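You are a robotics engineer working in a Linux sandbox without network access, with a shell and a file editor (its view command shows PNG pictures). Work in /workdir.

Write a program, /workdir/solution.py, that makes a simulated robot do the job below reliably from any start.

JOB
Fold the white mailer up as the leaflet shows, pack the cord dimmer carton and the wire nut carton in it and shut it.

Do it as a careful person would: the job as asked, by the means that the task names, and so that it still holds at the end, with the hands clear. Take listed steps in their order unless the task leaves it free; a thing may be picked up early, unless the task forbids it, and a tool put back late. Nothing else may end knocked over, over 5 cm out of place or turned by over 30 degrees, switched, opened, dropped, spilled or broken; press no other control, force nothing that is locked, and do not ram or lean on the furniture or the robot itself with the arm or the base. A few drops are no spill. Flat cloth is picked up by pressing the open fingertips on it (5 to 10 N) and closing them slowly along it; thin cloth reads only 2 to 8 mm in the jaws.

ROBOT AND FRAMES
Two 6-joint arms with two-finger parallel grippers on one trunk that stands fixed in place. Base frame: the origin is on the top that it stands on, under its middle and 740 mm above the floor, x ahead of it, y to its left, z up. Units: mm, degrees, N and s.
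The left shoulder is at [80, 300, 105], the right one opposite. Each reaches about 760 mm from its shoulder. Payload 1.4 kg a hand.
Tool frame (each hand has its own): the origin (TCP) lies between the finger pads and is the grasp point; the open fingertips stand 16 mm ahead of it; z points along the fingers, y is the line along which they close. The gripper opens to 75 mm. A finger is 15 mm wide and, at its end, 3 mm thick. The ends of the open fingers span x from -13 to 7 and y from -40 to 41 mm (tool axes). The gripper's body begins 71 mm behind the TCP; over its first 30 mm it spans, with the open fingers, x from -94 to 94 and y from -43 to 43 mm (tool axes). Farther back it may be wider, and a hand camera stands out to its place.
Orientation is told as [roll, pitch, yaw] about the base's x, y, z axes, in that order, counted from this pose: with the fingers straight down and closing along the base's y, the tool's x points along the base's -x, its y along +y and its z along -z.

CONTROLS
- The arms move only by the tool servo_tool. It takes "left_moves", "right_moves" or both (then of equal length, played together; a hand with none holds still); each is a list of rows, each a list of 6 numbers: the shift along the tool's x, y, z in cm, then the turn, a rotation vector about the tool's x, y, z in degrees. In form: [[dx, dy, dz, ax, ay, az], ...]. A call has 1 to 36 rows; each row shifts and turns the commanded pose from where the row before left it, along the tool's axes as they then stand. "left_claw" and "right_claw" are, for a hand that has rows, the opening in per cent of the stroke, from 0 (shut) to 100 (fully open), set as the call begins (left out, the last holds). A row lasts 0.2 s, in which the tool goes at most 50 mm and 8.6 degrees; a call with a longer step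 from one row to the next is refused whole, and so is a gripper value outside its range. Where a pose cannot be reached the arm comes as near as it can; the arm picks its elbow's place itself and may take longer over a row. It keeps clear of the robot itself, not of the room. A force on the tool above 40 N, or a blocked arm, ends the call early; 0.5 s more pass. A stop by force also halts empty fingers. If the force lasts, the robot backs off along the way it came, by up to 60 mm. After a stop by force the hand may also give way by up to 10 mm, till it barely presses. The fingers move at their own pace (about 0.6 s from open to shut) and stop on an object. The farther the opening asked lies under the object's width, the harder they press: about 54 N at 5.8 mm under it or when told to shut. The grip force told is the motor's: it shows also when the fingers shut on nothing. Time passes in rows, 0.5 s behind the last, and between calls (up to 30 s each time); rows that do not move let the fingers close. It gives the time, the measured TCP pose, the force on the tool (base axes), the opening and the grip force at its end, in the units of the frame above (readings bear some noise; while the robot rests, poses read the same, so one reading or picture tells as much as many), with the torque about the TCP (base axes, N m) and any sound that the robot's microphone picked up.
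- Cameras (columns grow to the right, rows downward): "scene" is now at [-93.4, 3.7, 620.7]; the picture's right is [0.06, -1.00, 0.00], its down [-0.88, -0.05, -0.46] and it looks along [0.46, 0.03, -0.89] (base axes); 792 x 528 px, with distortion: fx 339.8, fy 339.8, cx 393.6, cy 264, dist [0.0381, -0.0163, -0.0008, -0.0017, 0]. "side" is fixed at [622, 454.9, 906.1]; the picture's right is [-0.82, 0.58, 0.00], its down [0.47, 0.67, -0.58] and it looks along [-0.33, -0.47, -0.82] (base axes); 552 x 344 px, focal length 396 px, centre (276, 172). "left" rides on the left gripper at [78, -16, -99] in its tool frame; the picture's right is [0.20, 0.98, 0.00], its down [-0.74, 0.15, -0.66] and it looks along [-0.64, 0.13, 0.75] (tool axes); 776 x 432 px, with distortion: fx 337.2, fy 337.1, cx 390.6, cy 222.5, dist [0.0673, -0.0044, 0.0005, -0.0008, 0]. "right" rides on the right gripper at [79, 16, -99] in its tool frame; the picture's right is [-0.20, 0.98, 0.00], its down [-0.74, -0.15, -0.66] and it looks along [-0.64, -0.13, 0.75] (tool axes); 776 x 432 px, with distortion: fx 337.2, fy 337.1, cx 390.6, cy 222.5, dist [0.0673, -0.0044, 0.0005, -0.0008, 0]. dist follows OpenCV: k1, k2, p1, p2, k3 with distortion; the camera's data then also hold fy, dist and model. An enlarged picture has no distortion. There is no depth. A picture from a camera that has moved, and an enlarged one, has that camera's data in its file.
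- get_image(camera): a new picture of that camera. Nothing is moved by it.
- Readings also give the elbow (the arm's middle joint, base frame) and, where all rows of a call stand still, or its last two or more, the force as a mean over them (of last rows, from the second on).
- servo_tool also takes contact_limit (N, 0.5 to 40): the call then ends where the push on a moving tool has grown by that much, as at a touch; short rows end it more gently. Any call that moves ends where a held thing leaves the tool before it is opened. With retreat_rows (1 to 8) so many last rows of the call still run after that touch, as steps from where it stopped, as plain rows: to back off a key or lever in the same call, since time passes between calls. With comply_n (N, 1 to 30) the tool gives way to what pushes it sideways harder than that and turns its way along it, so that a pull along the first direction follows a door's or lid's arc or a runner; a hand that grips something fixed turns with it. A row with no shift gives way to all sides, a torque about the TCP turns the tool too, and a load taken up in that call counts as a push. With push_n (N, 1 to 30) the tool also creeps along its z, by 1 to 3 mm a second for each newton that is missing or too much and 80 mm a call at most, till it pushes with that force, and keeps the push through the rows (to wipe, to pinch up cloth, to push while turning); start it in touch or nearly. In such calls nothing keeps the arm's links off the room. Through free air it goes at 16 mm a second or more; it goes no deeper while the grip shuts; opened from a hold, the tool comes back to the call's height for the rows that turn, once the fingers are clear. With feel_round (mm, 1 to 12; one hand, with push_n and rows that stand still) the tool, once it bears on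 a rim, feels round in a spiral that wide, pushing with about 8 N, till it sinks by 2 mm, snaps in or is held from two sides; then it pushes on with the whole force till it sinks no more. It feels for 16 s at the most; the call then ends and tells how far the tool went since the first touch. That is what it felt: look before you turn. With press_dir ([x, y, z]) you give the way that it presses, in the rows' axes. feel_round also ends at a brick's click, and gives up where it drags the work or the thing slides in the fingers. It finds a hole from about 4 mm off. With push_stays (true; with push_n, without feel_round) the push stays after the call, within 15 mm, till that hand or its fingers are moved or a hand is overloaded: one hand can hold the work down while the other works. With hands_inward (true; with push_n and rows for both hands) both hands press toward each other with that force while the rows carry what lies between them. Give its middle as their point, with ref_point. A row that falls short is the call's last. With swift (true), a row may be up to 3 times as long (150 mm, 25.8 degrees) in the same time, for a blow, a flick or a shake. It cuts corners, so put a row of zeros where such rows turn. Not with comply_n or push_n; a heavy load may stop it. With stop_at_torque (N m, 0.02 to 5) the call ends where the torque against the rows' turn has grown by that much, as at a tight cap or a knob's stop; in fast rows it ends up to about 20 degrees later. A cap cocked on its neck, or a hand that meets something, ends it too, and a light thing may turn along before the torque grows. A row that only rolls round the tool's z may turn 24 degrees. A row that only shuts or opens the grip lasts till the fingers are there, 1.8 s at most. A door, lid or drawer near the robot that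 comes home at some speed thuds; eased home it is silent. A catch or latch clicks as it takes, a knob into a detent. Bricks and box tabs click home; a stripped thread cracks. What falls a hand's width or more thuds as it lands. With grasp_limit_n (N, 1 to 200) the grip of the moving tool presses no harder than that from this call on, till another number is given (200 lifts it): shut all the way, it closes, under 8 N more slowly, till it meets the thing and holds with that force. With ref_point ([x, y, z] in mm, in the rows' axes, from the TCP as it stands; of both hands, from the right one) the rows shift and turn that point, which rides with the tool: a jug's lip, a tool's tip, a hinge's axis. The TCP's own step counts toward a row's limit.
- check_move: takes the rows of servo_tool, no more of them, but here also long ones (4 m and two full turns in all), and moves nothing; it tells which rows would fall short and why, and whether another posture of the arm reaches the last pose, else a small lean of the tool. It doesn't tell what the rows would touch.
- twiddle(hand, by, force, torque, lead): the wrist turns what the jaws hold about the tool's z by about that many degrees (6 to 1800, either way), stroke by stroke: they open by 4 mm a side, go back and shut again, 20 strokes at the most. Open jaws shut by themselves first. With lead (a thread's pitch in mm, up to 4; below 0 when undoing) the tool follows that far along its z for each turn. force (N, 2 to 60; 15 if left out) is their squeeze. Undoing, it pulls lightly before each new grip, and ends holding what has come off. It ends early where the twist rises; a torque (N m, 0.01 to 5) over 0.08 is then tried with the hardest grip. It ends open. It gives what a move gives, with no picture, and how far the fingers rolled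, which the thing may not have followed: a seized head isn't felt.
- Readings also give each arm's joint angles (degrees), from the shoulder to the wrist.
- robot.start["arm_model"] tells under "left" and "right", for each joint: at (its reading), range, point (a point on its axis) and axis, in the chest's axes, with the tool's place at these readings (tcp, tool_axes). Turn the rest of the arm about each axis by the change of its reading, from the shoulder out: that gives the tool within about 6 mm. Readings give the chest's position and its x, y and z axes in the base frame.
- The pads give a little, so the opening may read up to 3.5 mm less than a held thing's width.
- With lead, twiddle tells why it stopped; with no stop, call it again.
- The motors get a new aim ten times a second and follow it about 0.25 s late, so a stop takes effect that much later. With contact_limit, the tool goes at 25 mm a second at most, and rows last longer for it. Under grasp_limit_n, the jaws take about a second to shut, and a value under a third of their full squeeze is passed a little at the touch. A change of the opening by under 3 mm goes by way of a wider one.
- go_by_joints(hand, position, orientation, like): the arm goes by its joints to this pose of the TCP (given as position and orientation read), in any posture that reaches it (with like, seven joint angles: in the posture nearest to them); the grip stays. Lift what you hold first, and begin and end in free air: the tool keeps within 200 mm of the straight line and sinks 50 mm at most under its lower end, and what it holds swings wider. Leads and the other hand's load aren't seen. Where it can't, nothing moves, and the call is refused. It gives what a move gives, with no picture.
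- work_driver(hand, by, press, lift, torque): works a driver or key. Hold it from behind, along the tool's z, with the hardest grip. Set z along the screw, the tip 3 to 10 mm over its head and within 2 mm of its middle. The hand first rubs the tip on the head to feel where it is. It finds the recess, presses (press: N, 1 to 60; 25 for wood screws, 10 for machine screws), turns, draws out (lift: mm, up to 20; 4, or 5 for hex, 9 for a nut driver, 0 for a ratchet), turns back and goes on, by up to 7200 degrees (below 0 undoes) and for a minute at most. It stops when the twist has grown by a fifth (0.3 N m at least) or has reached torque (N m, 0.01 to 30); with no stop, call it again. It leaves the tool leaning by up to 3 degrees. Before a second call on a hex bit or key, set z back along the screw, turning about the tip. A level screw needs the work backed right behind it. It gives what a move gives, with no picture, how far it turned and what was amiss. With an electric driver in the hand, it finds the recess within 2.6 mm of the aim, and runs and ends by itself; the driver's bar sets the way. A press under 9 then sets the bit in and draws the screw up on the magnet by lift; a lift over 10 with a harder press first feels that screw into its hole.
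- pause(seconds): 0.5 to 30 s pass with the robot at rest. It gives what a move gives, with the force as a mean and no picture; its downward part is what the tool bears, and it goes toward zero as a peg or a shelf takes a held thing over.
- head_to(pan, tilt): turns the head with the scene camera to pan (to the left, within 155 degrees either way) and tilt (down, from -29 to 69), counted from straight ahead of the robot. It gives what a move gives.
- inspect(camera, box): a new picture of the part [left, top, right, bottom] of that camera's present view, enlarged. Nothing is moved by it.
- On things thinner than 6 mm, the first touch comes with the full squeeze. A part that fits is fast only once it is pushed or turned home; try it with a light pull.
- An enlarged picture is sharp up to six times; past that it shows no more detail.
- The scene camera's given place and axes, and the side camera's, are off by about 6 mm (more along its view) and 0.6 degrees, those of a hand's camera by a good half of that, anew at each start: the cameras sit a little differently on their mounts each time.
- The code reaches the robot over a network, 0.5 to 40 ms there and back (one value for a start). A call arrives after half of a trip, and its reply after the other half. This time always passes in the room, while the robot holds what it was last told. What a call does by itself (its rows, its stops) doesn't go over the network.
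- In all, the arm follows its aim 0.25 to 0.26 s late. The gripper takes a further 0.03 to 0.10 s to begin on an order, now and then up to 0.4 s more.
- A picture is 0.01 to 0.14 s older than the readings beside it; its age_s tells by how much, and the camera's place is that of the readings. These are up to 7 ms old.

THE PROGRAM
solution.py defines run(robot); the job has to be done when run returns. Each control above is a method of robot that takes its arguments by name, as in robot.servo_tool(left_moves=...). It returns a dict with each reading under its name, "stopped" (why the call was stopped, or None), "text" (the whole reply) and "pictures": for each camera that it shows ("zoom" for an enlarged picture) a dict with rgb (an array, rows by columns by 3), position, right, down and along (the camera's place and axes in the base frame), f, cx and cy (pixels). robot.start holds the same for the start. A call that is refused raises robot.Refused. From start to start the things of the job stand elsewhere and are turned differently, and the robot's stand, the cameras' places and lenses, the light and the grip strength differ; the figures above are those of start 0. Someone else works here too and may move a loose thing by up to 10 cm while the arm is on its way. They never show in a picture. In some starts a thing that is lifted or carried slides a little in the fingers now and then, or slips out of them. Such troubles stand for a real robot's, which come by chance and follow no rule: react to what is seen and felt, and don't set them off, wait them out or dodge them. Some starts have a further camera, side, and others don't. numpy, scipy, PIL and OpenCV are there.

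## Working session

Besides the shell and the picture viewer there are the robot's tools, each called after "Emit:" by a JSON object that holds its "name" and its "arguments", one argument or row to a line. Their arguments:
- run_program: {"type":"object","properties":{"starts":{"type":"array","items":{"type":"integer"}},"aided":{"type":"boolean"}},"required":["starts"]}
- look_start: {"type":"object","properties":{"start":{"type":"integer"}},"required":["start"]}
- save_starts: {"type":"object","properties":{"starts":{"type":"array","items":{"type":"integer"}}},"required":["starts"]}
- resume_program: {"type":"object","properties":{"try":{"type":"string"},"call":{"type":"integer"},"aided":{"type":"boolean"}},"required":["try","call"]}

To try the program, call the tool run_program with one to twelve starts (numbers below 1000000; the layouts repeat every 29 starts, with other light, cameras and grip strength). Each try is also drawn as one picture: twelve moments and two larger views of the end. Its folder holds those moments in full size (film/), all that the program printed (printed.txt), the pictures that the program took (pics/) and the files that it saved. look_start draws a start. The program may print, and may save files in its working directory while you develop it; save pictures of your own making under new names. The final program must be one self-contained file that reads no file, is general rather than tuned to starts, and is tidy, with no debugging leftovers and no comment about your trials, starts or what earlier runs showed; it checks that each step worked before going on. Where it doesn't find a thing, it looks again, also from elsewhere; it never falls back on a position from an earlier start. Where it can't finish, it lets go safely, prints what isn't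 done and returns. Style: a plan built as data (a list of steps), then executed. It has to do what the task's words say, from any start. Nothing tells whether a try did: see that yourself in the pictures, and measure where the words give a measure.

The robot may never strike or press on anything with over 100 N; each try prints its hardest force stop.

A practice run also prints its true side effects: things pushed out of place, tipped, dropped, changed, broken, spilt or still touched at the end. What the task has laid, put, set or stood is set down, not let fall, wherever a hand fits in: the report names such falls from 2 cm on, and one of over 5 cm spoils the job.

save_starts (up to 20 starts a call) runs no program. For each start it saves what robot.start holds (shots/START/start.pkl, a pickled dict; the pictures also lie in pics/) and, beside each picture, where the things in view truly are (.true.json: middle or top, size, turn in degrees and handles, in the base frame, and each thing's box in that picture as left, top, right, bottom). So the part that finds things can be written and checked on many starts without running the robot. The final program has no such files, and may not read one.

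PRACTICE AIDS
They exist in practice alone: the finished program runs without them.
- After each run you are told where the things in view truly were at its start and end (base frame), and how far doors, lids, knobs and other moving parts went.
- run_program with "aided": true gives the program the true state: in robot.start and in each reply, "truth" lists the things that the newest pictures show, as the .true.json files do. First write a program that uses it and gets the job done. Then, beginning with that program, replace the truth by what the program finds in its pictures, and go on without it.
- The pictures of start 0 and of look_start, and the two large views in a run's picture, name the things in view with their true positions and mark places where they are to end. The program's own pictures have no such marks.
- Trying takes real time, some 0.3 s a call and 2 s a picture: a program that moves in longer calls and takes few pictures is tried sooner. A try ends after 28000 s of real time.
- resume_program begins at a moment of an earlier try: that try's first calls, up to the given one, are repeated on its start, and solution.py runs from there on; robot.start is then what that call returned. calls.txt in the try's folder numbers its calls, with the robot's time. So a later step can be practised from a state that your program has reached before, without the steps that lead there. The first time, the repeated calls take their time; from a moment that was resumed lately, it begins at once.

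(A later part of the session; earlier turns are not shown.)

```bash
cd /workdir && cat src/f_job.py src/g_ready.py
```

```text
# ---------------------------------------------------------------- the robot at its work

Carton = namedtuple('Carton', 'colour size level')
CARTONS = {'cord dimmer carton': Carton('blue', (110, 50, 18), 3), 'wire nut carton': Carton('red', (75, 48, 18), 21)}
HALF_TURN = flat(0, 0, 180)
MAP_CENTRE, MAP_SPAN, MAP_STEP = np.array([150, 0, 0]), 750, 5


def map_cells(points):
    """The columns and rows of these points in the map of the table."""
    return np.round((np.asarray(points)[..., :2] - MAP_CENTRE[:2] + MAP_SPAN) / MAP_STEP).astype('i4')


class Job(Rig):
    """The robot, with what it knows of the mailer, the cartons and the free table top."""

    def __init__(self, robot):
        super().__init__(robot)
        self.calibration = Calibration(self.arm)
        self.box, self.angles = flat(250, 50, 0), Counter()
        self.seen, self.bare = np.zeros((2,) + (2 * MAP_SPAN // MAP_STEP + 1,) * 2, bool)
        self.wide, self.cartons = None, {}
        self.table_edge, self.home = None, None

    def on(self, hand, T):
        """A pose for the left hand at the turned box, or its mirror image for the right one, in the base frame."""
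        return self.box @ HALF_TURN @ sided(hand, T)

    def route(self, hand, T):
        """A way through free air, where need be by way of a parking pose."""
        arm = self.arm[hand]
        routes = [[self.goal(hand)] + [parked(hand, swung) for swung in by] + [T] for by in ((), (0,), (45,))]
        routes = [sum(map(arm.between, stops, stops[1:]), stops[:1]) for stops in routes]
        return max(routes, key=lambda route: min(arm.clearance(route), 0))[1:]

    def reach(self, targets, widths=None, **options):
        self.play({hand: self.route(hand, T) for hand, T in targets.items()}, widths, **options)
        for hand in targets:
            if np.greater(gap(read_pose(self.reply, hand), self.aim[hand]), (4, 1.2)).any():
                self.anchor(hand)

    def park(self, swung=0):
        targets = {h: parked(h, swung) for h in SIDE if gap(self.goal(h), parked(h, swung))[0] > 15}
        try:
            self.reach(targets)
        except Trouble:
            for hand, T in targets.items():
                self.anchor(hand, T)

    def withdraw(self):
        """Lets go of whatever is held and takes the hands away from the work."""
        for hand in SIDE:
            T = self.now(hand)
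            if T[2, 3] < 140:
                with suppress(Trouble):
                    self.go(hand, T, width=max(self.width(hand) + 8, 26), grasp_limit_n=200)
                    ways = [backed(T, 70), raised(backed(T, 35), 40), raised(T, 60), backed(T, 35)]
                    self.go(hand, next((way for way in ways if self.can_follow(hand, line(T, way, 15))), T), mm=15)
        self.park()

    def view(self, camera='scene', points=None):
        """A new picture; one of the scene is enlarged on the points, if any are given."""
        if points is None:
            picture = self.robot.get_image(camera=camera)['pictures'][camera]
        else:
            uv, size = self.wide.project(points), np.array(self.wide.rgb.shape[1::-1])
            half = min((np.ptp(uv, axis=0) / size).max() + 0.05, 0.98) * size / 2
            middle = np.clip((uv.min(0) + uv.max(0)) / 2, half, size - half)
            box = np.r_[middle - half, middle + half].astype(int).tolist()
            picture = self.robot.inspect(camera=camera, box=box)['pictures']['zoom']
        view = View(picture, self.reply, camera)
        view.pose = self.calibration.camera(*view.sight)
        if camera == 'scene' and points is None:
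            self.wide = view
        return view

    def map_table(self, view):
        self.seen |= view.from_above(view.free, MAP_CENTRE, MAP_SPAN, MAP_STEP) > 0.5
        self.bare |= view.from_above(view.bare(), MAP_CENTRE, MAP_SPAN, MAP_STEP) > 0.5

    def table_top(self):
        """The cells of the map that lie within the table's outline."""
        bare = cv2.morphologyEx(self.bare.astype('u1'), cv2.MORPH_OPEN, np.ones((5, 5)))
        return cv2.fillConvexPoly(np.zeros_like(bare), cv2.convexHull(cv2.findNonZero(bare)), 1)

    def close_view(self):
        return self.view(points=np.vstack([apply(self.box, points) for points, _ in card_faces(self.angles)]))

    def measure(self, view, expected):
        """Fits the mailer's pose and creases to the picture; tells whether it is well seen."""
        def state(x):
            return view.pose, box @ flat(*x[:3]), Counter({**angles, **{c: angles[c] + d for c, d in zip(free, x[3:])}})

        angles, fits = Counter({**self.angles, **expected}), []
        box = shift_onto_edges(view, self.box, angles, 120, 6, range(-28, 29, 4), below=70, every=3)
        box = shift_onto_edges(view, box, angles, 8, 2, range(-3, 4), below=70)
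        for wall in ('back', 'front'):
            if angles[wall] and wall not in expected:
                angles[wall] = fold_onto_edges(view, box, angles, wall, angles[wall] - 10, angles[wall] + 10)
        change = {crease: angle - self.angles[crease] for crease, angle in expected.items()}
        for share in (1, 0.5, 0):
            fit = Counter({**angles, **{crease: self.angles[crease] + share * d for crease, d in change.items()}})
            for crease, d in change.items():
                span = 12 + abs(d) * min(share, 1 - share)
                fit[crease] = fold_onto_edges(view, box, fit, crease, fit[crease] - span, fit[crease] + span)
            fits.append(fit)
        angles = max(fits, key=lambda fit: edge_match(view, box, fit, 2)[0])
        free = [crease for crease in PANELS if crease in expected or angles[crease]]
        spread = [6 if crease in (*expected, 'front', 'back') else 0.6 for crease in free]
        x, _, on_edge = trace(view, state, [5, 5, 2] + spread, (3, 2.5, 2.5))
        seen = on_edge.sum() > 0.5 * len(on_edge) + 20
        self.box, self.angles = state(x)[1], state(x)[2] if seen else self.angles
        return seen

    def look(self, expected=()):
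        """Finds how the mailer lies and how far its creases are folded, given those that are expected to have changed."""
        expected, last = dict(expected), self.box
        for swung in (0, 0, 45, 45):
            before = self.box
            if self.measure(self.close_view(), expected) and gap(before, self.box)[0] < 30:
                return
            if gap(before, self.box)[0] < 30 or swung:
                self.park(45)
                self.box = shift_onto_edges(self.view(), last, {**self.angles, **expected}, 160, 8, range(0, 360, 6), every=4)
        self.box = last
        raise Trouble('the mailer is not seen')

    def confirm(self):
        """Makes sure, just before touching it, that the mailer still lies where it was seen."""
        view = self.close_view()
        found = shift_onto_edges(view, self.box, self.angles, 120, 6, range(-28, 29, 4), every=4)
        found = shift_onto_edges(view, found, self.angles, 8, 2, range(-3, 4))
        here, there = (edge_match(view, box, self.angles, 3)[0] for box in (self.box, found))
        if np.greater(gap(self.box, found), (6, 2.5)).any() and there > here + 25:
            raise Trouble('the mailer was moved')

    def spot(self, view, name, guess, radius):
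        """The pose of a carton near `guess`, if the picture shows it there."""
        colour, (length, width, height), _ = CARTONS[name]
        likeness, faces = view.tinted(colour), carton_faces(length, width, height)
        _, place = search(view, likeness, faces, guess, range(0, 360, 15), radius, 4, 12)
        fits = [search(view, likeness, faces, T, range(-12, 13, 2), 6, 1.5, 12)
                for T in (place, place @ flat(0, 0.2 * width, 180))]
        stripe = block(np.linspace(-0.4, 0.4, 9) * length, [-0.4 * width], [height])
        whiteness = [sample(view.rgb.min(2), view.project(apply(T, stripe))[None]).mean() for _, T in fits]
        return fits[np.argmax(whiteness)][1] if max(fits[0][0], fits[1][0]) > 0.1 else None

    def find_carton(self, name):
        """Where a carton was left; else looks for it from the head, with the arms here and there, then from the hands."""
        if name in self.cartons:
            return self.cartons.pop(name)
        for swung in (0, 45):
            self.park(swung)
            place = self.spot(self.view(), name, flat(*MAP_CENTRE[:2], 0), 720)
            if place is not None:
                return place
        for hand, swung in itertools.product(SIDE, (25, 50, 0, 75)):
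            T = sided(hand, turn((60, 300, 0), Z, swung) @ placed((280, 300, 150), leaning(180, 15, 240)))
            self.reach({hand: T}, {hand: 75})
            view = self.view(hand)
            self.map_table(view)
            place = self.spot(view, name, level(T), 300)
            if place is not None:
                return place
        raise Trouble('the %s is not seen' % name)


# ---------------------------------------------------------------- getting ready

WORK = flat(280, 0, 30)


def find_blank(job):
    for pan, tilt in ((0, 62), (35, 55), (-35, 55)):
        job.reply = job.robot.head_to(pan=pan, tilt=tilt)
        view = job.view()
        score, job.box = search(view, view.card(), card_faces({}), flat(250, 50, 0), range(0, 360, 6), 380, 6)
        if score > 0.4 and view.bare().mean() > 0.08:
            break
    else:
        raise Trouble('the flat mailer is not seen')
    if gap(job.box, WORK)[0] > 340 or gap(job.box, WORK)[1] > 100:
        raise Stuck('the mailer does not lie where both hands can work on it')
    if pan:
        job.reply = job.robot.head_to(pan=0, tilt=62)
    for hand in SIDE:
        job.anchor(hand)
    job.park(45)
    job.view()


def calibrate(job, count):
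    """Takes pictures of the blank until `count` from each hand agree, and fits the robot's errors to them."""
    calibration = job.calibration
    job.park(45)
    calibration.blanks.append([*job.box[:2, 3], yaw_of(job.box)])
    if not calibration.add(job.close_view()):
        raise Trouble('the blank is not well seen')
    agree = calibration.solve()
    for hand in SIDE:
        kept, blank = len(calibration.sightings), flat(*calibration.blanks[-1])
        for T in viewpoints(job.arm[hand], blank, count + 2 - agree[hand], len(calibration.blanks)):
            job.travel({hand: T})
            calibration.add(job.view(hand))
        job.park(45)
        job.box = blank
        job.look()
        if np.greater(gap(job.box, blank), (4, 1.2)).any():
            del calibration.sightings[kept:]
            raise Trouble('the mailer was moved')
        agree = calibration.solve()
    job.wide.pose = calibration.camera(*job.wide.sight)
    if min(agree[hand] for hand in SIDE) < 0.6 * count or not agree['scene']:
        raise Trouble('too few pictures agree')


def survey(job):
    """Maps the table top and chooses a place for the box where all of its floor is borne."""
    for swung in (45, 0):
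        job.park(swung)
        job.map_table(job.view())
    column, row = map_cells((0, 0))
    job.table_edge = MAP_STEP * (job.table_top()[row, column:].sum() - 0.5)
    job.home = flat(min(job.table_edge - 58, 285), 0, 180)
    if job.home[0, 3] < 235:
        raise Trouble('the table is too narrow')


def least_under(distances, name, places):
    """For each place of a carton, the least of the map's distances under it."""
    length, width, _ = CARTONS[name].size
    outline = block(np.linspace(-length, length, 5) / 2, np.linspace(-width, width, 3) / 2, [0])
    cells = np.clip(map_cells([apply(place, outline) for place in places]), 0, len(distances) - 1)
    return distances[cells[..., 1], cells[..., 0]].min(1)


def bare_room(job, name, place):
    """For each cell of the table's map, how far it is from the table's edge and from things other than this carton."""
    bare = cv2.medianBlur((job.bare | ~job.seen).astype('u1'), 5)
    cv2.circle(bare, map_cells(place[:3, 3]).tolist(), int(CARTONS[name].size[0] / 2 + 25) // MAP_STEP, 1, -1)
    for arm in job.arm.values():
        cv2.rectangle(bare, *map_cells([arm.foot - PLATE, arm.foot + PLATE]).tolist(), 0, -1)
    return cv2.distanceTransform(bare & job.table_top(), cv2.DIST_L2, 5) * MAP_STEP


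def carton_grips(shift=0, skew=0, lean=0):
    """The two poses, against a carton, of a hand that holds it across its width."""
    return [flat(shift, 0, skew) @ tool((0, 0, 5), s * X, (lean, 0)) for s in (1, -1)]


def grip_room(arm, T):
    """The room that the hand has at this grip, above it and on its way to the box."""
    room = min(arm.room(T), arm.room(raised(T, 55)))
    way = arm.along(raised(T, 25), sided(arm.hand, tool((290, 260, 30), Y))) if room > 0 else []
    return min([room] + [8 + arm.room(P) for P in way])


def choose_grip(job, hand, name, place):
    """The plainest grip that the arm can get to, if any, and whether it is straight: not askew, leaning or off the middle."""
    ways = itertools.product(np.linspace(-0.3, 0.3, 5) * CARTONS[name].size[0], (0, -30, 30), (0, -12, 12, -22, 22))
    for way in sorted(ways, key=lambda way: np.abs(way).sum()):
        for grip in sorted(carton_grips(*way), key=lambda grip: -grip_room(job.arm[hand], place @ grip)):
            T, above = place @ grip, raised(place @ grip, 55)
            if job.arm[hand].room(T) > -15 and job.can_follow(hand, job.route(hand, above) + line(above, raised(T, -2), 12)):
                return grip, np.allclose(way, 0)
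    return None, False


def draw_out(job, hand, name, place):
    """Draws a carton that lies too near the robot for any grip into the open, under a fingertip. Gives its new place."""
    arm, (length, width, height) = job.arm[hand], CARTONS[name].size
    ways = list(itertools.product((60, 100), range(0, 360, 20)))
    goals = [pose(mm * toward(azimuth)) @ place for mm, azimuth in ways]
    merits = [min(margin, 12) * 4 + min(25, max(grip_room(arm, goal @ grip) for grip in carton_grips()))
              for goal, margin in zip(goals, least_under(bare_room(job, name, place), name, goals))]
    points = apply(place, block((15 - length / 2, length / 2 - 15), (15 - width / 2, width / 2 - 15), [height]))
    for k in np.argsort(merits)[::-1][:4]:
        mm, azimuth = ways[k]
        touches = [poking(point, Z, leaning(azimuth, tilt, spin))
                   for point in points for tilt in (20, 35) for spin in range(0, 360, 30)]
        for T in sorted(touches, key=arm.room, reverse=True)[:10]:
            path = line(T, pose(mm * toward(azimuth)) @ T, 15)
            if job.can_follow(hand, job.route(hand, raised(T, 40)) + [raised(P, -4) for P in [T] + path]):
                job.reach({hand: raised(T, 40)})
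                job.go(hand, raised(T, 8), T, mm=16)
                job.go(hand, arm.loaded(T, -10 * Z), *[arm.loaded(P, 3 * toward(azimuth) - 10 * Z) for P in path])
                job.go(hand, path[-1], raised(path[-1], 40))
                return goals[k]
    raise Trouble('the arm cannot get at the %s' % name)


def take(job, name, place):
    """Grips a carton, after a look from close by. Gives the hand, its grip and whether that is straight."""
    hand = 'left' if place[1, 3] > 0 else 'right'
    for _ in range(5):
        job.grip(hand, 75)
        grip, straight = choose_grip(job, hand, name, place)
        if grip is None:
            job.grip(hand, 0)
            place = draw_out(job, hand, name, place)
            continue
        job.reach({hand: raised(place @ grip, 55)})
        seen = job.spot(job.view(hand), name, place, 130)
        if seen is None:
            raise Trouble('the %s is gone' % name)
        seen = min(seen, seen @ HALF_TURN, key=lambda T: gap(place, T)[1])
        there, place = np.less(gap(place, seen), (20, 15)).all(), seen
        if there and job.can_follow(hand, [raised(place @ grip, z) for z in (35, 25, 12, 0)]):
            job.go(hand, raised(place @ grip, 35), raised(place @ grip, 22), mm=20)
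            job.lower(hand, place @ grip)
            job.grip(hand, 0, 22)
            if -5 < job.width(hand) - CARTONS[name].size[1] < (5 if straight else 22):
                return hand, grip, straight
            break
    raise Trouble('the %s is not in the fingers' % name)


def carrying_way(job, hand, goals, height):
    """A way at this height to the first of the goals that the arm can get to, or None."""
    arm, lifted = job.arm[hand], raised(job.goal(hand), height)
    ways = ([lifted] + arm.along(lifted, raised(T, height), bulge) for T in goals if arm.room(T) > 5 for bulge in (0, 50, 100))
    return next((way for way in ways if min(map(arm.room, way)) > -15
                 and job.can_follow(hand, way + [raised(way[-1], -height)])), None)


def set_down(job, name, hand, grip, spots):
    """Carries the held carton to the first of the spots that the arm can get to, and lets go of it there."""
    way = carrying_way(job, hand, (spot @ K @ grip for spot in spots for K in (np.eye(4), HALF_TURN)), 16)
    if way is None:
        raise Trouble('there is no free place for the %s' % name)
    goal = raised(way[-1], -16)
    job.play({hand: way}, strict=True)
    job.lower(hand, raised(goal, -1))
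    job.grip(hand, 75)
    job.go(hand, raised(goal, 55))
    job.cartons[name] = level(goal @ inv(grip))


def needed_room(job):
    """For each cell of the table's map, how far it is from where the blank or a hand will pass."""
    free = np.ones(job.seen.shape, 'u1')
    for K in [job.box] + line(job.box, WORK, 15, 4):
        for points, _ in card_faces({}):
            cv2.fillConvexPoly(free, map_cells(apply(K, points)), 0)
    for x in (job.home[0, 3], 310):
        cv2.circle(free, map_cells((x, 0)).tolist(), 230 // MAP_STEP, 0, -1)
    cv2.fillConvexPoly(free, cv2.convexHull(map_cells(apply(job.home, block((-45, 30), (-275, 275), [0])))), 0)
    return cv2.distanceTransform(free, cv2.DIST_L2, 5) * MAP_STEP


def free_places(job, arm, name, place):
    """Places for a carton that are out of the way and from which it can be taken again, the best first."""
    spots = np.array([flat(x, y * SIDE[arm.hand], yaw)
                      for x, y, yaw in itertools.product(range(-30, 330, 10), range(120, 560, 10), range(0, 180, 15))])
    margins = least_under(np.minimum(bare_room(job, name, place), needed_room(job)), name, spots)
    merits = np.minimum(margins, 30) - np.linalg.norm(spots[:, :3, 3] - place[:3, 3], axis=1) / 40
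    return (spots[k] for k in np.argsort(-merits)
            if margins[k] > 6 and any(grip_room(arm, spots[k] @ grip) > 12 for grip in carton_grips()))


def clear_away(job, name):
    """Moves a carton aside if it lies in the way of the folding."""
    place = job.find_carton(name)
    if least_under(needed_room(job), name, [place]) > 12:
        job.cartons[name] = place
        return
    spots = free_places(job, job.arm['left' if place[1, 3] > 0 else 'right'], name, place)
    hand, grip, _ = take(job, name, place)
    set_down(job, name, hand, grip, itertools.islice(spots, 150))


def press_points(job, path):
    """For both hands, a pose on the blank that has room all along its path."""
    stages, options = path[::max(1, len(path) // 3)] + path[-1:], {}
    for hand, arm in job.arm.items():
        options[hand] = []
        for point, spin in itertools.product(((0, 118), (0, 180), (82, 108), (85, 55), (-85, 108), (-85, 55), (-170, 55)),
                                             range(0, 360, 30)):
            T = sided(hand, tool((*point, 3), toward(spin)))
            room = min(arm.room(P) for P in [K @ T for K in stages] + [raised(K @ T, 50) for K in (path[0], path[-1])])
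            if room > 0 and (path[-1] @ T)[0, 3] < min(job.table_edge - 15, 345):
                options[hand].append((min(room, 25) - abs(spin - 180) / 40 - abs(point[0]) / 40, T))
    pairs = [(a + b, {'left': A, 'right': B}) for (a, A), (b, B) in itertools.product(*options.values())
             if cdist(apply(A, HAND), apply(B, HAND)).min() > 100 and gap(A, B)[0] > 200]
    if not pairs:
        raise Trouble('the hands cannot both reach the blank')
    return max(pairs, key=lambda pair: pair[0])[1]


def draw_blank(job):
    """Draws the blank under both hands' fingertips to where it is folded."""
    for _ in range(3):
        job.look()
        if np.less(gap(job.box, WORK), (14, 5)).all():
            return
        path = [job.box] + line(job.box, WORK, 12, 3)
        holds = press_points(job, path)
        job.reach({h: raised(job.box @ T, 50) for h, T in holds.items()}, {h: 30 for h in SIDE})
        job.confirm()
        job.go_both({h: raised(job.box @ T, 8) for h, T in holds.items()})
        job.go_both({h: raised(job.box @ T, -3.5) for h, T in holds.items()}, mm=6)
        sink = {h: np.clip(3.5 + (16 - job.reply[h + '_ft_force'][2]) / 4, 1.5, 6) for h in SIDE}
        job.steer({h: [raised(K @ T, -sink[h]) for K in path] for h, T in holds.items()}, (1, 1, 0))
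        job.go_both({h: raised(WORK @ T, -sink[h]) for h, T in holds.items()})
        job.go_both({h: raised(WORK @ T, 50) for h, T in holds.items()})
        job.box = WORK
        job.park(45)
    raise Trouble('the blank does not follow the fingers')
```

```bash
cd /workdir && cat src/i_shut.py src/j_plan.py; ls runs | tail -20; ls runs/086*210* ; cat runs/086*210*/printed.txt
```

```text
# ---------------------------------------------------------------- packing

def packed(job, name):
    """Whether the carton's colour is seen in the box."""
    colour, (length, width, height), under = CARTONS[name]
    view, inside = job.close_view(), apply(job.box, block(range(-46, 47), range(-76, 77), [under + height]))
    return sample(view.tinted(colour), view.project(inside)[None]).sum() > 0.3 * length * width


def fetch(job, name):
    """Brings a carton beside the box in a straight grip. One that cannot be taken so is first set down there."""
    for _ in range(3):
        hand, grip, straight = take(job, name, job.find_carton(name))
        way = straight and carrying_way(job, hand, [job.on(hand, tool((-12, 250, 5), Y))], 25)
        if way:
            job.play({hand: way}, strict=True)
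            return hand
        set_down(job, name, hand, grip, [job.on(hand, flat(-12, 235, yaw)) for yaw in (90, 60, 120, 30, 150, 0)])
    raise Trouble('the %s cannot be taken straight' % name)


def pack(job, name):
    """Lifts a carton over the side wall and sets it down inside."""
    if packed(job, name):
        return
    hand, height = fetch(job, name), CARTONS[name].level
    inside, over, beside, low = (job.on(hand, tool(point, Y)) for point in (
        (-2, 0, height + 5), (-12, 0, 87), (-12, 250, 87), (-12, 250, 30)))
    try:
        job.confirm()
        job.go(hand, beside, over, raised(inside, 45 - height), strict=True)
        job.lower(hand, raised(inside, -1))
    except Trouble:
        if job.width(hand) > 30:
            job.go(hand, *([over, beside] if gap(job.now(hand), low)[0] > 80 else []), low, raised(low, -26))
        raise
    job.grip(hand, job.width(hand) + 6)
    job.go(hand, raised(inside, 45 - height), over, beside)
    job.park()
    job.look()
    if not packed(job, name):
        raise Trouble('the %s is not seen in the box' % name)


# ---------------------------------------------------------------- the lid

@contextmanager
def wall_held(job, hand, approach, width):
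    """Holds the box down by a side wall with the other hand, while this one begins at `approach`."""
    def at(y, z):
        return job.on(other, placed((0, y, z), leaning(90, 35, 180), (1.5, 1.5, 16)))

    other = OTHER[hand]
    job.reach({other: at(111, 95), hand: approach}, {other: 0, hand: width})
    job.confirm()
    job.steer({other: line(job.goal(other), at(84, 71))}, (1, 1, 0), rows=2, rounds=2)
    job.go(other, raised(job.goal(other), -7), job.arm[other].loaded(at(84, 66), -24 * Z))
    if gap(job.now(other), at(84, 66))[0] > 15:
        raise Trouble('the finger slipped off the side wall')
    yield
    job.go(other, at(84, 66), at(111, 95))


def crease_wings(job):
    """Folds both wings as far as a pinch allows, each hand holding the lid for the other."""
    def wing(hand, angle):
        F = panel('left wing', {'back': job.angles['back'], 'left wing': angle})
        return job.on(hand, F @ pointing((-172.5, -105, 1.5), toward(237), toward(327)))

    first = {h: wing(h, job.angles[h + ' wing']) for h in SIDE}
    job.reach({h: backed(T, 45) for h, T in first.items()}, dict.fromkeys(SIDE, 36))
    job.confirm()
    job.go_both(first)
    job.play({h: [T] * 3 for h, T in first.items()}, dict.fromkeys(SIDE, 0))
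    job.play({h: [wing(h, a) for a in np.linspace(job.angles[h + ' wing'], 45, 8)] for h in SIDE})
    for hand in SIDE:
        job.play({hand: [wing(hand, a) for a in np.linspace(52, 107, 9)]})
        job.wait(6)
        job.play({hand: [wing(hand, a) for a in np.linspace(100, 45, 9)]})
    job.go_both({h: wing(h, 52) for h in SIDE})
    job.play({h: [wing(h, 52)] * 2 for h in SIDE}, dict.fromkeys(SIDE, 30))
    job.go_both({h: backed(wing(h, 52), 50) for h in SIDE})


def squeeze_wing(job, hand):
    """Squeezes a wing flat against the lid for a moment, so that it springs back to square."""
    def astride(y):
        return job.on(hand, panel('back', job.angles) @ pointing((-172.5, -y, 1.5), toward(252), toward(342)))

    with wall_held(job, hand, astride(135), 75):
        job.go(hand, astride(50), mm=10)
        job.grip(hand, 0)
        job.go(hand, astride(135), width=min(job.width(hand) + 17, 75), mm=10)


def fold_flap(job):
    """Bends the lid's crease once and folds the flap only so far that it stays springy and holds the lid."""
    def at(lid, flap):
        F = panel('flap', {'back': job.angles['back'], 'lid': lid, 'flap': flap})
        return job.on('left', F @ pointing((-245.6, -48, 1.5), toward(240), toward(330)))

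    first = at(job.angles['lid'], job.angles['flap'])
    with wall_held(job, 'left', backed(first, 50), 44):
        job.go('left', first)
        pinch(job, 'left', 'flap')
        knots = (15, 3), (30, 8), (28, 28), (18, 50), (8, 70), (3, 85), (5, 60), (9, 42)
        job.go('left', *[at(*knot) for knot in knots], deg=6)
        release(job, 'left', 30, 50)


def open_lid(job):
    """Hooks a fingertip under the flap from the side and bends the lid back, so that it stands up again."""
    def at(lid, flap, under=0, out=0):
        F = panel('flap', {'back': job.angles['back'], 'lid': lid, 'flap': flap})
        return job.on('left', placed(apply(F, (-245.6, -72.7 - out, 3 + under)), leaning(90, 52, 240), (7, 0, -4)))

    now = job.angles['lid'], job.angles['flap']
    with wall_held(job, 'left', at(*now, 14, 45), 0):
        job.go('left', at(*now, 14), *[at(*knot) for knot in np.linspace(now, (-45, now[1] - 20), 12)], mm=12)
        job.wait(8)
        job.go('left', *[at(*knot) for knot in np.linspace((-40, now[1] - 20), (20, now[1]), 6)], at(20, now[1], 0, 45))


# The lid's angle, the flap's angle and the tool's lean, with the back wall drawn against its stop.
CURL = ((6, 50, 27), (14, 66, 22), (23, 86, 20), (32, 101, 17), (41, 109, 17))
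TUCK = ((48, 112, 17), (55, 110, 17), (62, 105, 17))
DRAWN = 91


def shut_lid(job):
    """Draws the lid down by its flap, tucks the flap in behind the front wall and presses the lid home."""
    def on_flap(lid, flap, tilt, back=DRAWN, along=38, off=0):
        F = panel('flap', {'back': back, 'lid': lid, 'flap': flap})
        return job.on('left', placed(apply(F, (-213.6 - along, -35, -off)), leaning(180, tilt, 90), (1, -25, 16)))

    def on_lid(lid, tilt, width=62):
        F = panel('lid', {'back': DRAWN, 'lid': lid})
        return job.on('left', placed(apply(F, (-168.5, -35, 0)), leaning(180, tilt, 90), (1, width / 2, 16)))

    if job.angles['lid'] > 25:
        open_lid(job)
        job.park()
        job.look({'lid': 10, 'flap': 40})
    now = job.angles['lid'], job.angles['flap']
    behind, touch = on_flap(*now, 35, job.angles['back'], 42, 16), on_flap(*now, 32, job.angles['back'], 40)
    curl = [touch] + [on_flap(*knot) for knot in CURL]
    with wall_held(job, 'left', pose(-100 * job.box[:3, 1]) @ behind, 50):
        job.go('left', behind, touch)
        if job.steer({'left': [T for A, B in zip(curl, curl[1:]) for T in line(A, B, 6)]}, rows=3) > 4:
            raise Trouble('the lid catches')
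        lead = pose(0.9 * (job.goal('left') - curl[-1])[:3, 3])
        job.go('left', *[lead @ on_flap(lid, flap + job.angles['front'] - 86, tilt) for lid, flap, tilt in TUCK], mm=8)
        job.go('left', on_lid(72, 12, 50), on_lid(79, 6, 50), mm=6)
        job.go('left', on_lid(90, -5), width=62, mm=6)
        job.go('left', job.arm['left'].loaded(on_lid(90, -5), -8 * Z, (1, 31, 16)))
        job.wait(10)
        job.go('left', on_lid(90, -5), raised(on_lid(90, -5), 25), mm=5)
        job.go('left', raised(on_lid(90, 10), 60))


# ---------------------------------------------------------------- the plan

# `creases` tells for each crease that the step changes its expected angle and the least one that will do.
Step = namedtuple('Step', 'what action arguments creases', defaults=((), {}))
PLAN = [
    Step('find the flat mailer', find_blank),
    Step('check the arms against the cameras', calibrate, (5,)),
    Step('survey the table', survey),
    *[Step('make room by the ' + name, clear_away, (name,)) for name in CARTONS],
    Step('draw the blank between the hands', draw_blank),
    Step('check the arms at the place of work', calibrate, (12,)),
    Step('break the crease of the front wall', break_front_edge, (), {'front': (5, 2)}),
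    Step('raise the front wall and the back wall', raise_walls, (), {'front': (67, 50), 'back': (67, 55)}),
    Step('turn the box round', turn_box, (), {'front': (67, 50), 'back': (67, 55)}),
    Step('stand the front wall upright', stand_front_wall, (),
         {'front': (89, 83), 'left front ear': (-20, -45), 'right front ear': (-20, -45)}),
    *[Step('fold the %s %s ear in' % (hand, wall), action, (hand,), {'%s %s ear' % (hand, wall): (87, 81)})
      for hand in SIDE for wall, action in (('back', fold_back_ear), ('front', fold_front_ear))],
    *[Step('roll the %s side wall in' % hand, roll_side, (hand,),
           {'back': (84, 78), hand + ' outer': (90, 82), hand + ' top': (91, 75), hand + ' inner': (88, 75)}) for hand in SIDE],
    *[Step('pack the ' + name, pack, (name,)) for name in CARTONS],
    Step('crease the wings of the lid', crease_wings, (), {'left wing': (60, 45), 'right wing': (60, 45)}),
    *[Step('fold the %s wing square' % hand, squeeze_wing, (hand,), {hand + ' wing': (92, 85)}) for hand in SIDE],
    Step('fold the flap', fold_flap, (), {'lid': (5, -5), 'flap': (40, 25)}),
    Step('shut the lid', shut_lid, (), {'back': (91, 80), 'lid': (91, 84), 'flap': (88, 60)})]
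ATTEMPTS = 5


def perform(job, step):
    """Does one step and sees that it worked; after a trouble it lets go, looks again and begins it anew."""
    expected = {crease: angle for crease, (angle, _) in step.creases.items()}
    for attempt in range(1, ATTEMPTS + 1):
        try:
            bring_back(job)
            step.action(job, *step.arguments)
            if step.creases:
                job.park()
                job.look(expected)
            for crease, (_, least) in step.creases.items():
                if job.angles[crease] < least:
                    raise Trouble('the %s stands at only %.0f degrees' % (crease, job.angles[crease]))
            return
        except (Trouble, job.robot.Refused) as trouble:
            job.withdraw()
            if attempt == ATTEMPTS:
                raise Stuck(trouble)
            print('%s: %s; trying again' % (step.what, trouble))
            job.look(expected)


def run(robot):
    job = Job(robot)
    for number, step in enumerate(PLAN):
        try:
            perform(job, step)
        except (Stuck, Trouble, robot.Refused) as trouble:
            print('Stopped: %s.\nNot done: %s.' % (trouble, '; '.join(s.what for s in PLAN[number:])))
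            return
    print('The mailer is folded, packed and shut.')
082_start187
082_start189
082_start190
082_start191
082_start192
083_start183
084_start108
085_start118
086_start200
086_start201
086_start202
086_start203
086_start204
086_start205
086_start206
086_start207
086_start208
086_start209
086_start210
086_start211
calls.txt
film
film.png
pics
printed.txt
solution.py
The mailer is folded, packed and shut.
```

```bash
cd /workdir && cat src/h_fold.py; ls runs/086_start210/film runs/086_start210/pics | tail -30; tail -25 runs/086_start210/calls.txt
```

```text
# ---------------------------------------------------------------- front wall and back wall

CREASE = np.array([51.5, 0, 1.5])
CORNER_GRIP = pointing((86.5, 66, 1.5), toward(30), toward(120))
MIDDLE_GRIP = pointing((86.5, -25, 1.5), toward(0), toward(-90))
CLEAR_OF_MAST = 340  # how far out the box has to be for its lid to rise past the mast


def front_wall(angle):
    return folded({'front': angle})['front']


def pinch(job, hand, what):
    job.grip(hand, 0)
    if not 1 < job.width(hand) < 4.5:
        raise Trouble('the %s is not in the fingers' % what)


def release(job, hand, width, back):
    job.grip(hand, width, rows=2)
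    job.go(hand, backed(job.goal(hand), back))


def break_front_edge(job):
    """Squeezes the flat front wall between crease and edge and rolls it up, so that its edge stays off the table."""
    def at(angle, width, depth, x=44):
        return job.box @ tool((x, 40, 3 - depth), Y, (-angle, 0), (1, -width / 2, 16))

    job.reach({'left': at(-2.5, 75, -50)}, {'left': 75})
    job.confirm()
    job.go('left', at(-2.5, 75, -8))
    job.go('left', at(-2.5, 75, 14), mm=7)
    job.grip('left', 45, 13, 1)
    width = job.width('left')
    x = apply(inv(job.box) @ job.now('left'), (1, -width / 2, 16))[0]
    if width < 55:
        raise Trouble('the finger missed the edge of the front wall')
    job.go('left', at(13, width, 14, x), deg=3)
    job.wait(5)
    job.go('left', at(6.5, job.width('left'), 12, x), deg=4)
    job.go('left', at(6.5, 75, 10, x), width=75, grasp_limit_n=200)
    job.go('left', at(5, 75, -2, x), at(0, 75, -50, x))


def take_front_wall(job):
    """Wedges a finger under the front wall, pinches it and folds it up, while the other hand holds the blank."""
    def wedge(x, z):
        return job.box @ placed((x, 70, z), (front_wall(40) @ CORNER_GRIP)[:3, :3], (7, 18, 16))

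    def wall(angle):
        return job.box @ front_wall(angle) @ CORNER_GRIP

    hold, first = job.box @ placed((-175, -110, 3), leaning(240, 8, 150)), max(job.angles['front'], 40)
    if job.angles['front'] < 25:
        job.reach({'right': raised(hold, 50), 'left': wedge(126, 40)}, {'right': 10, 'left': 30})
        job.confirm()
        job.go_both({'right': raised(hold, 7), 'left': wedge(124, 6)})
        job.go_both({'right': job.arm['right'].loaded(hold, -22 * Z), 'left': wedge(124, -0.5)}, mm=5)
        job.go('left', wedge(106, -0.5), mm=5)
    else:
        job.reach({'left': backed(wall(first), 45)}, {'left': 50})
        job.confirm()
    job.go('left', wall(first), mm=6)
    pinch(job, 'left', 'front wall')
    job.play({'left': [raised(wall(a), -4) for a in np.linspace(first + 5, 80, 6)]})
    if job.angles['front'] < 25:
        job.go('right', raised(hold, 60))
    return inv(job.box @ front_wall(80)) @ job.now('left')


def raise_walls(job):
    """With the back wall held flat, swings the floor over onto it by the front wall, and back again."""
    def carrying(box, swing, angle, slide=0):
        return box @ pose(apply(turn(CREASE * [-1, 1, 1], -Y, swing), CREASE) - CREASE + slide * X) @ front_wall(angle) @ grip

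    def wall_at(swing):
        return np.interp(swing, (0, 50, 85, 120, 141), (80, 72, 76, 98, 114))

    def swung(swing, strut, push, slide):
        force = job.box[:3, :3] @ rot(-Y, swing) @ (-strut, 0, push)
        return job.arm['left'].loaded(carrying(job.box, swing, wall_at(swing), slide), force, apply(inv(grip), CREASE + 60 * Y))

    grip = take_front_wall(job)
    job.play({'left': [carrying(K, 0, 80) for K in line(job.box, flat(322, -5, -4), 12, 4)]})
    job.box = level(job.now('left') @ inv(carrying(np.eye(4), 0, 80)))
    hold = job.box @ placed((-94, -64, 3), leaning(221, 40, 292))
    job.travel({'right': raised(hold, 60)}, {'right': 0})
    job.go('right', raised(hold, 10), hold)
    job.go('right', job.arm['right'].loaded(hold, -18 * Z))
    job.play({'left': [swung(a, 4 + a / 60, 1 + a / 50, -6) for a in np.linspace(6, 117, 19)]})
    job.go('right', hold, backed(hold, 55), pose((0, -45, 125)) @ backed(hold, 55), parked('right'))
    job.play({'left': [swung(a, 5, 4, -4) for a in np.linspace(122, 141, 4)]})
    job.wait(9)
    away = CLEAR_OF_MAST - job.box[0, 3]
    job.play({'left': [swung(a, 5, 1, slide) for a, slide in np.linspace((135, 4), (100, away), 6)]
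              + [swung(a, 5, -1.5, away) for a in np.linspace(95, 55, 8)]})
    job.box = job.box @ flat(away, 0, 0)
    shift = untwist(inv(job.box) @ flat(305, -10, 0))
    job.play({'left': [carrying(job.box @ twist(shift * k / 9), a, wall_at(a)) for k, a in enumerate(np.linspace(48, 0, 9), 1)]})
    job.box = job.box @ twist(shift)
    job.play({'left': [raised(carrying(job.box, 0, a), -4) for a in np.linspace(85, 120, 6)]})
    job.wait(7)
    job.go('left', carrying(job.box, 0, 75))
    release(job, 'left', 40, 50)


def slide_box(job, hand, grip, path, aside=0, look=True):
    """Pinches the front wall and slides the box along the path. The hand comes and goes along the wall, from `aside`."""
    T = job.box @ front_wall(job.angles['front']) @ grip
    job.reach({hand: T @ pose((aside, 0, -50))}, {hand: 32})
    if look:
        job.confirm()
    job.go(hand, backed(T, 50), T)
    pinch(job, hand, 'front wall')
    grip = inv(job.box) @ job.now(hand)
    job.play({hand: [K @ grip for K in path]})
    job.box = level(job.now(hand) @ inv(grip))
    release(job, hand, 32, 60)
    job.go(hand, job.goal(hand) @ pose((aside, 0, 0)))


def slide_home(job, **options):
    hand = 'left' if job.box[1, 3] > -50 else 'right'
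    slide_box(job, hand, sided(hand, MIDDLE_GRIP), line(job.box, job.home, 12, 6), **options)


def turn_box(job):
    """Turns the box so that its front wall faces the robot."""
    far = -60 < yaw_of(job.box) < 100
    if far:
        slide_box(job, 'left', CORNER_GRIP, line(job.box, flat(min(job.table_edge - 30, 300), 15, 111), 12, 7.2))
    slide_home(job, look=not far)


def bring_back(job):
    """Brings the turned box back if it has strayed. Once its side walls stand, it may lie nearer the table's edge."""
    if job.angles['front'] < 78 or job.angles['lid'] > 20:
        return
    (mm, degrees), border = gap(job.box, job.home), 35 if job.angles['right inner'] > 60 else 47
    if degrees < 60 and (mm > 25 or degrees > 6 or job.box[0, 3] > job.table_edge - border):
        slide_home(job, aside=130)
        job.park()
        job.look()


# ---------------------------------------------------------------- ears
# From here on, poses are given for the left hand at the turned box; Job.on mirrors them for the right one.

def panel(name, angles):
    return HALF_TURN @ folded(angles)[name]


@contextmanager
def side_held(job, hand, approach, width):
    """Holds the flat side panel down with the other hand, while this one begins at `approach`."""
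    other = OTHER[hand]
    hold = job.on(other, placed((0, 180, 3), leaning(90, 20, 90)))
    job.reach({other: backed(hold, 70), hand: approach}, {other: 66, hand: width})
    job.confirm()
    job.go(other, backed(hold, 10), hold, mm=15)
    job.go(other, job.arm[other].loaded(hold, -22 * Z))
    yield
    job.go(other, hold, backed(hold, 70))


def stand_front_wall(job):
    """Pushes the front wall far inward, so that it springs back to upright."""
    def at(angle, off=0):
        F = panel('front', {'front': angle})
        R = leaning(150, np.interp(angle, (70, 120), (34, 16)), 95)
        return job.on('left', poking(apply(F, (103.5, -35, -off)), F[:3, 2], R))

    first = job.angles['front']
    with side_held(job, 'left', raised(at(first, 18), 50), 0):
        job.go('left', at(first, 18), *[at(a) for a in np.linspace(first, 140, 9)])
        for force, angle in ((12, 146), (20, 150)):
            inward = (job.box @ front_wall(angle))[:3, 2]
            job.go('left', job.arm['left'].loaded(at(angle), force * unit(inward - 0.5 * Z)))
        job.wait(11)
        job.go('left', *[at(a) for a in np.linspace(142, 85, 7)], at(85, 12), raised(at(85, 12), 50))


def fold_back_ear(job, hand):
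    """Pushes the ear round low down, where the wall does not give way."""
    def at(angle, off=0):
        F = panel('left back ear', {'back': job.angles['back'], 'left back ear': angle})
        u = np.clip((angle - 15) / 130, 0, 1)
        R = leaning(*[np.interp(angle, (10, 65, 145), v) for v in ((93, 120, 172), (56, 54, 36), (182, 215, 90))])
        point = apply(F, (-63.5 - 8 * u, u - 123, 0)) - off * unit(F[:3, 2] * [1, 1, 0])
        return job.on(hand, poking(point, F[:3, 2], R))

    first = job.angles[hand + ' back ear']
    with side_held(job, hand, backed(at(first, 24), 60), 0):
        job.go(hand, at(first, 24))
        job.go(hand, *[at(a) for a in np.linspace(first, 135, 16)], mm=9, deg=8.4)
        job.wait(9)
        job.go(hand, *[at(a) for a in np.linspace(127, 110, 4)], deg=8.4)
        job.go(hand, raised(at(110), 75))


def fold_front_ear(job, hand):
    """Pinches the ear and folds it far round, then sets the wall upright by it."""
    def at(angle, wall=min(job.angles['front'], 86)):
        grip = pointing((85.5, -118, 1.5), toward(-8), toward(82))
        F = panel('left front ear', {'front': wall, 'left front ear': angle})
        return job.on(hand, F @ turn(apply(grip, TIP), -X, max(18 - angle, 0)) @ grip)

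    first = job.angles[hand + ' front ear']
    with side_held(job, hand, backed(at(first), 60), 48):
        job.go(hand, at(first), at(max(first, 12)))
        job.play({hand: [at(max(first, 18))] * 3}, {hand: 0})
        job.play({hand: [at(a) for a in np.linspace(max(first, 18) + 7, 149, 17)]})
        job.wait(8)
        job.go(hand, *[at(*knot) for knot in np.linspace((142, 87), (115, 94), 5)])
        job.grip(hand, 26, rows=2)
        job.go(hand, backed(at(112, 88), 60))


# ---------------------------------------------------------------- side walls
# The worker's knots: how far out and how high its inner fingertip is, its lean outward and toward the robot, its x.

RAISE = [(194, 25, 52, -3, -12), (183, 50, 53, -2, -12), (167, 75, 50, 5, -12), (150, 93, 46, 15, -12),
         (131, 106, 42, 24, -12), (110, 113, 36, 28, -12), (88, 116, 30, 30, -12), (68, 112, 24, 32, -12)]
OVER = [(54, 102, 20, 35, -8), (46, 86, 17, 37, -4), (46, 68, 15, 38, 0)]
OVER_AGAIN = [(140, 85, 50, 20, -12), (96, 82, 50, 28, -10), (70, 82, 38, 32, -6), OVER[-1]]
DOWN = [(44, 54, 10, 40, 4), (42, 40, 5, 41, 8), (41, 22, 0, 41, 9)]


def worker(job, hand, knot, width=0):
    out, z, lean_out, lean_in, x = knot
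    return job.on(hand, placed((x, out, z), rot(X, -lean_out) @ leaning(180, lean_in, 180), (1, -width / 2, 16)))


def lid_holder(job, hand, angle):
    return job.on(hand, panel('back', {'back': angle}) @ pointing((-156.5, -66, 1.5), toward(250), toward(340)))


def raise_side(job, hand):
    """Raises a side panel and bends it over the ears. The other hand, on the lid, tips the box to let
    a finger under, then holds it down and draws the back wall upright. A panel that has sprung open needs no tipping."""
    other, lean = OTHER[hand], job.angles['back']
    hold, upright = lid_holder(job, other, lean), lid_holder(job, other, max(lean, 84))
    near = turn(apply(backed(hold, 68), TIP), Z, 10 * SIDE[other]) @ backed(hold, 68)
    sprung = job.angles[hand + ' top'] + job.angles[hand + ' inner'] > 50
    first = worker(job, hand, OVER_AGAIN[0], 50) if sprung else worker(job, hand, (250, 60, 48, -3, -12))
    job.reach({other: near, hand: first}, {other: 50, hand: 50 if sprung else 0})
    job.confirm()
    job.go_both({other: hold, hand: first if sprung else worker(job, hand, (240, 6, 48, -3, -12))})
    pinch(job, other, 'lid')
    if not sprung:
        tipped = job.on(hand, turn((0, -88, 0), X, 5)) @ inv(job.on(hand, np.eye(4))) @ upright
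        job.go(other, upright, raised(tipped, 3))
        job.go(hand, worker(job, hand, (197, 5, 48, -3, -12)), mm=10)
    job.go(other, upright, job.arm[other].loaded(upright, -18 * Z), mm=10)
    if not sprung:
        job.go(hand, *[worker(job, hand, knot) for knot in RAISE], mm=12)
        job.go(hand, worker(job, hand, RAISE[-1], 50), width=50, mm=9)
    job.go(other, job.arm[other].loaded(lid_holder(job, other, 91), -13 * Z + 2.5 * job.box[:3, 0]))
    job.go(hand, *[worker(job, hand, knot, 50) for knot in (OVER_AGAIN if sprung else OVER)], mm=12)


def ease(job, hand):
    """Goes from the full squeeze to a light grip. The gripper follows such a change only from a hard squeeze."""
    for _ in range(4):
        job.grip(hand, 0, 8)
        if job.reply[hand + '_grasp_force'] < 17:
            return
        job.grip(hand, 14, rows=1)
        job.grip(hand, 0, rows=1)


def roll_side(job, hand):
    """Rolls a side wall in, squeezes it, drags its tab down into the slot under a light grip and presses it home."""
    def astride(z):
        return worker(job, hand, (80, z, 0, 39, 9), 10)

    def on_top(z):
        return job.on(hand, placed((0, 84, z), leaning(180, 18, 90), (1.5, 0, 16)))

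    other, clicks = OTHER[hand], job.clicks
    raise_side(job, hand)
    job.go(hand, *[worker(job, hand, knot, 50) for knot in DOWN], mm=12)
    for _ in range(2):
        job.go(hand, worker(job, hand, (59, 20, 0, 41, 9), 32), width=32, mm=8)
        job.go(hand, astride(21), width=0)
        ease(job, hand)
        job.go(hand, astride(10), mm=3)
        job.go(hand, astride(14), width=30, grasp_limit_n=200)
        if job.clicks > clicks:
            break
    job.go(hand, backed(job.goal(hand), 80))
    job.go(hand, on_top(100), width=0)
    job.go(hand, on_top(69), on_top(66), job.arm[hand].loaded(on_top(66), -22 * Z))
    job.go(other, lid_holder(job, other, 90), lid_holder(job, other, 83), mm=6)
    job.grip(other, 44)
    job.go(other, backed(lid_holder(job, other, 85), 73))
    job.go(hand, on_top(66), on_top(100))
    if job.clicks == clicks:
        raise Trouble('the tab did not click into its slot')
380_zoom.json
380_zoom.png
384_right.json
384_right.png
391_zoom.json
391_zoom.png
398_zoom.json
398_zoom.png
399_zoom.json
399_zoom.png
401_zoom.json
401_zoom.png
416_zoom.json
416_zoom.png
418_zoom.json
418_zoom.png
426_zoom.json
426_zoom.png
428_zoom.json
428_zoom.png
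437_zoom.json
437_zoom.png
439_zoom.json
439_zoom.png
450_zoom.json
450_zoom.png
452_zoom.json
452_zoom.png
475_zoom.json
475_zoom.png
405 734.5 s inspect
406 738.9 s servo_tool
407 738.9 s inspect
408 740.9 s servo_tool
409 741.6 s servo_tool
410 742.8 s servo_tool
411 744.3 s servo_tool
412 745.4 s servo_tool
413 746.5 s servo_tool
414 747.7 s servo_tool
415 748.8 s servo_tool
416 749.9 s servo_tool
417 751.0 s servo_tool
418 752.1 s servo_tool
419 752.9 s servo_tool
420 754.6 s servo_tool
421 755.7 s servo_tool
422 756.6 s servo_tool
423 757.4 s servo_tool
424 767.9 s pause
425 770.0 s servo_tool
426 771.1 s servo_tool
427 772.4 s servo_tool
428 775.4 s servo_tool
429 775.4 s inspect
```

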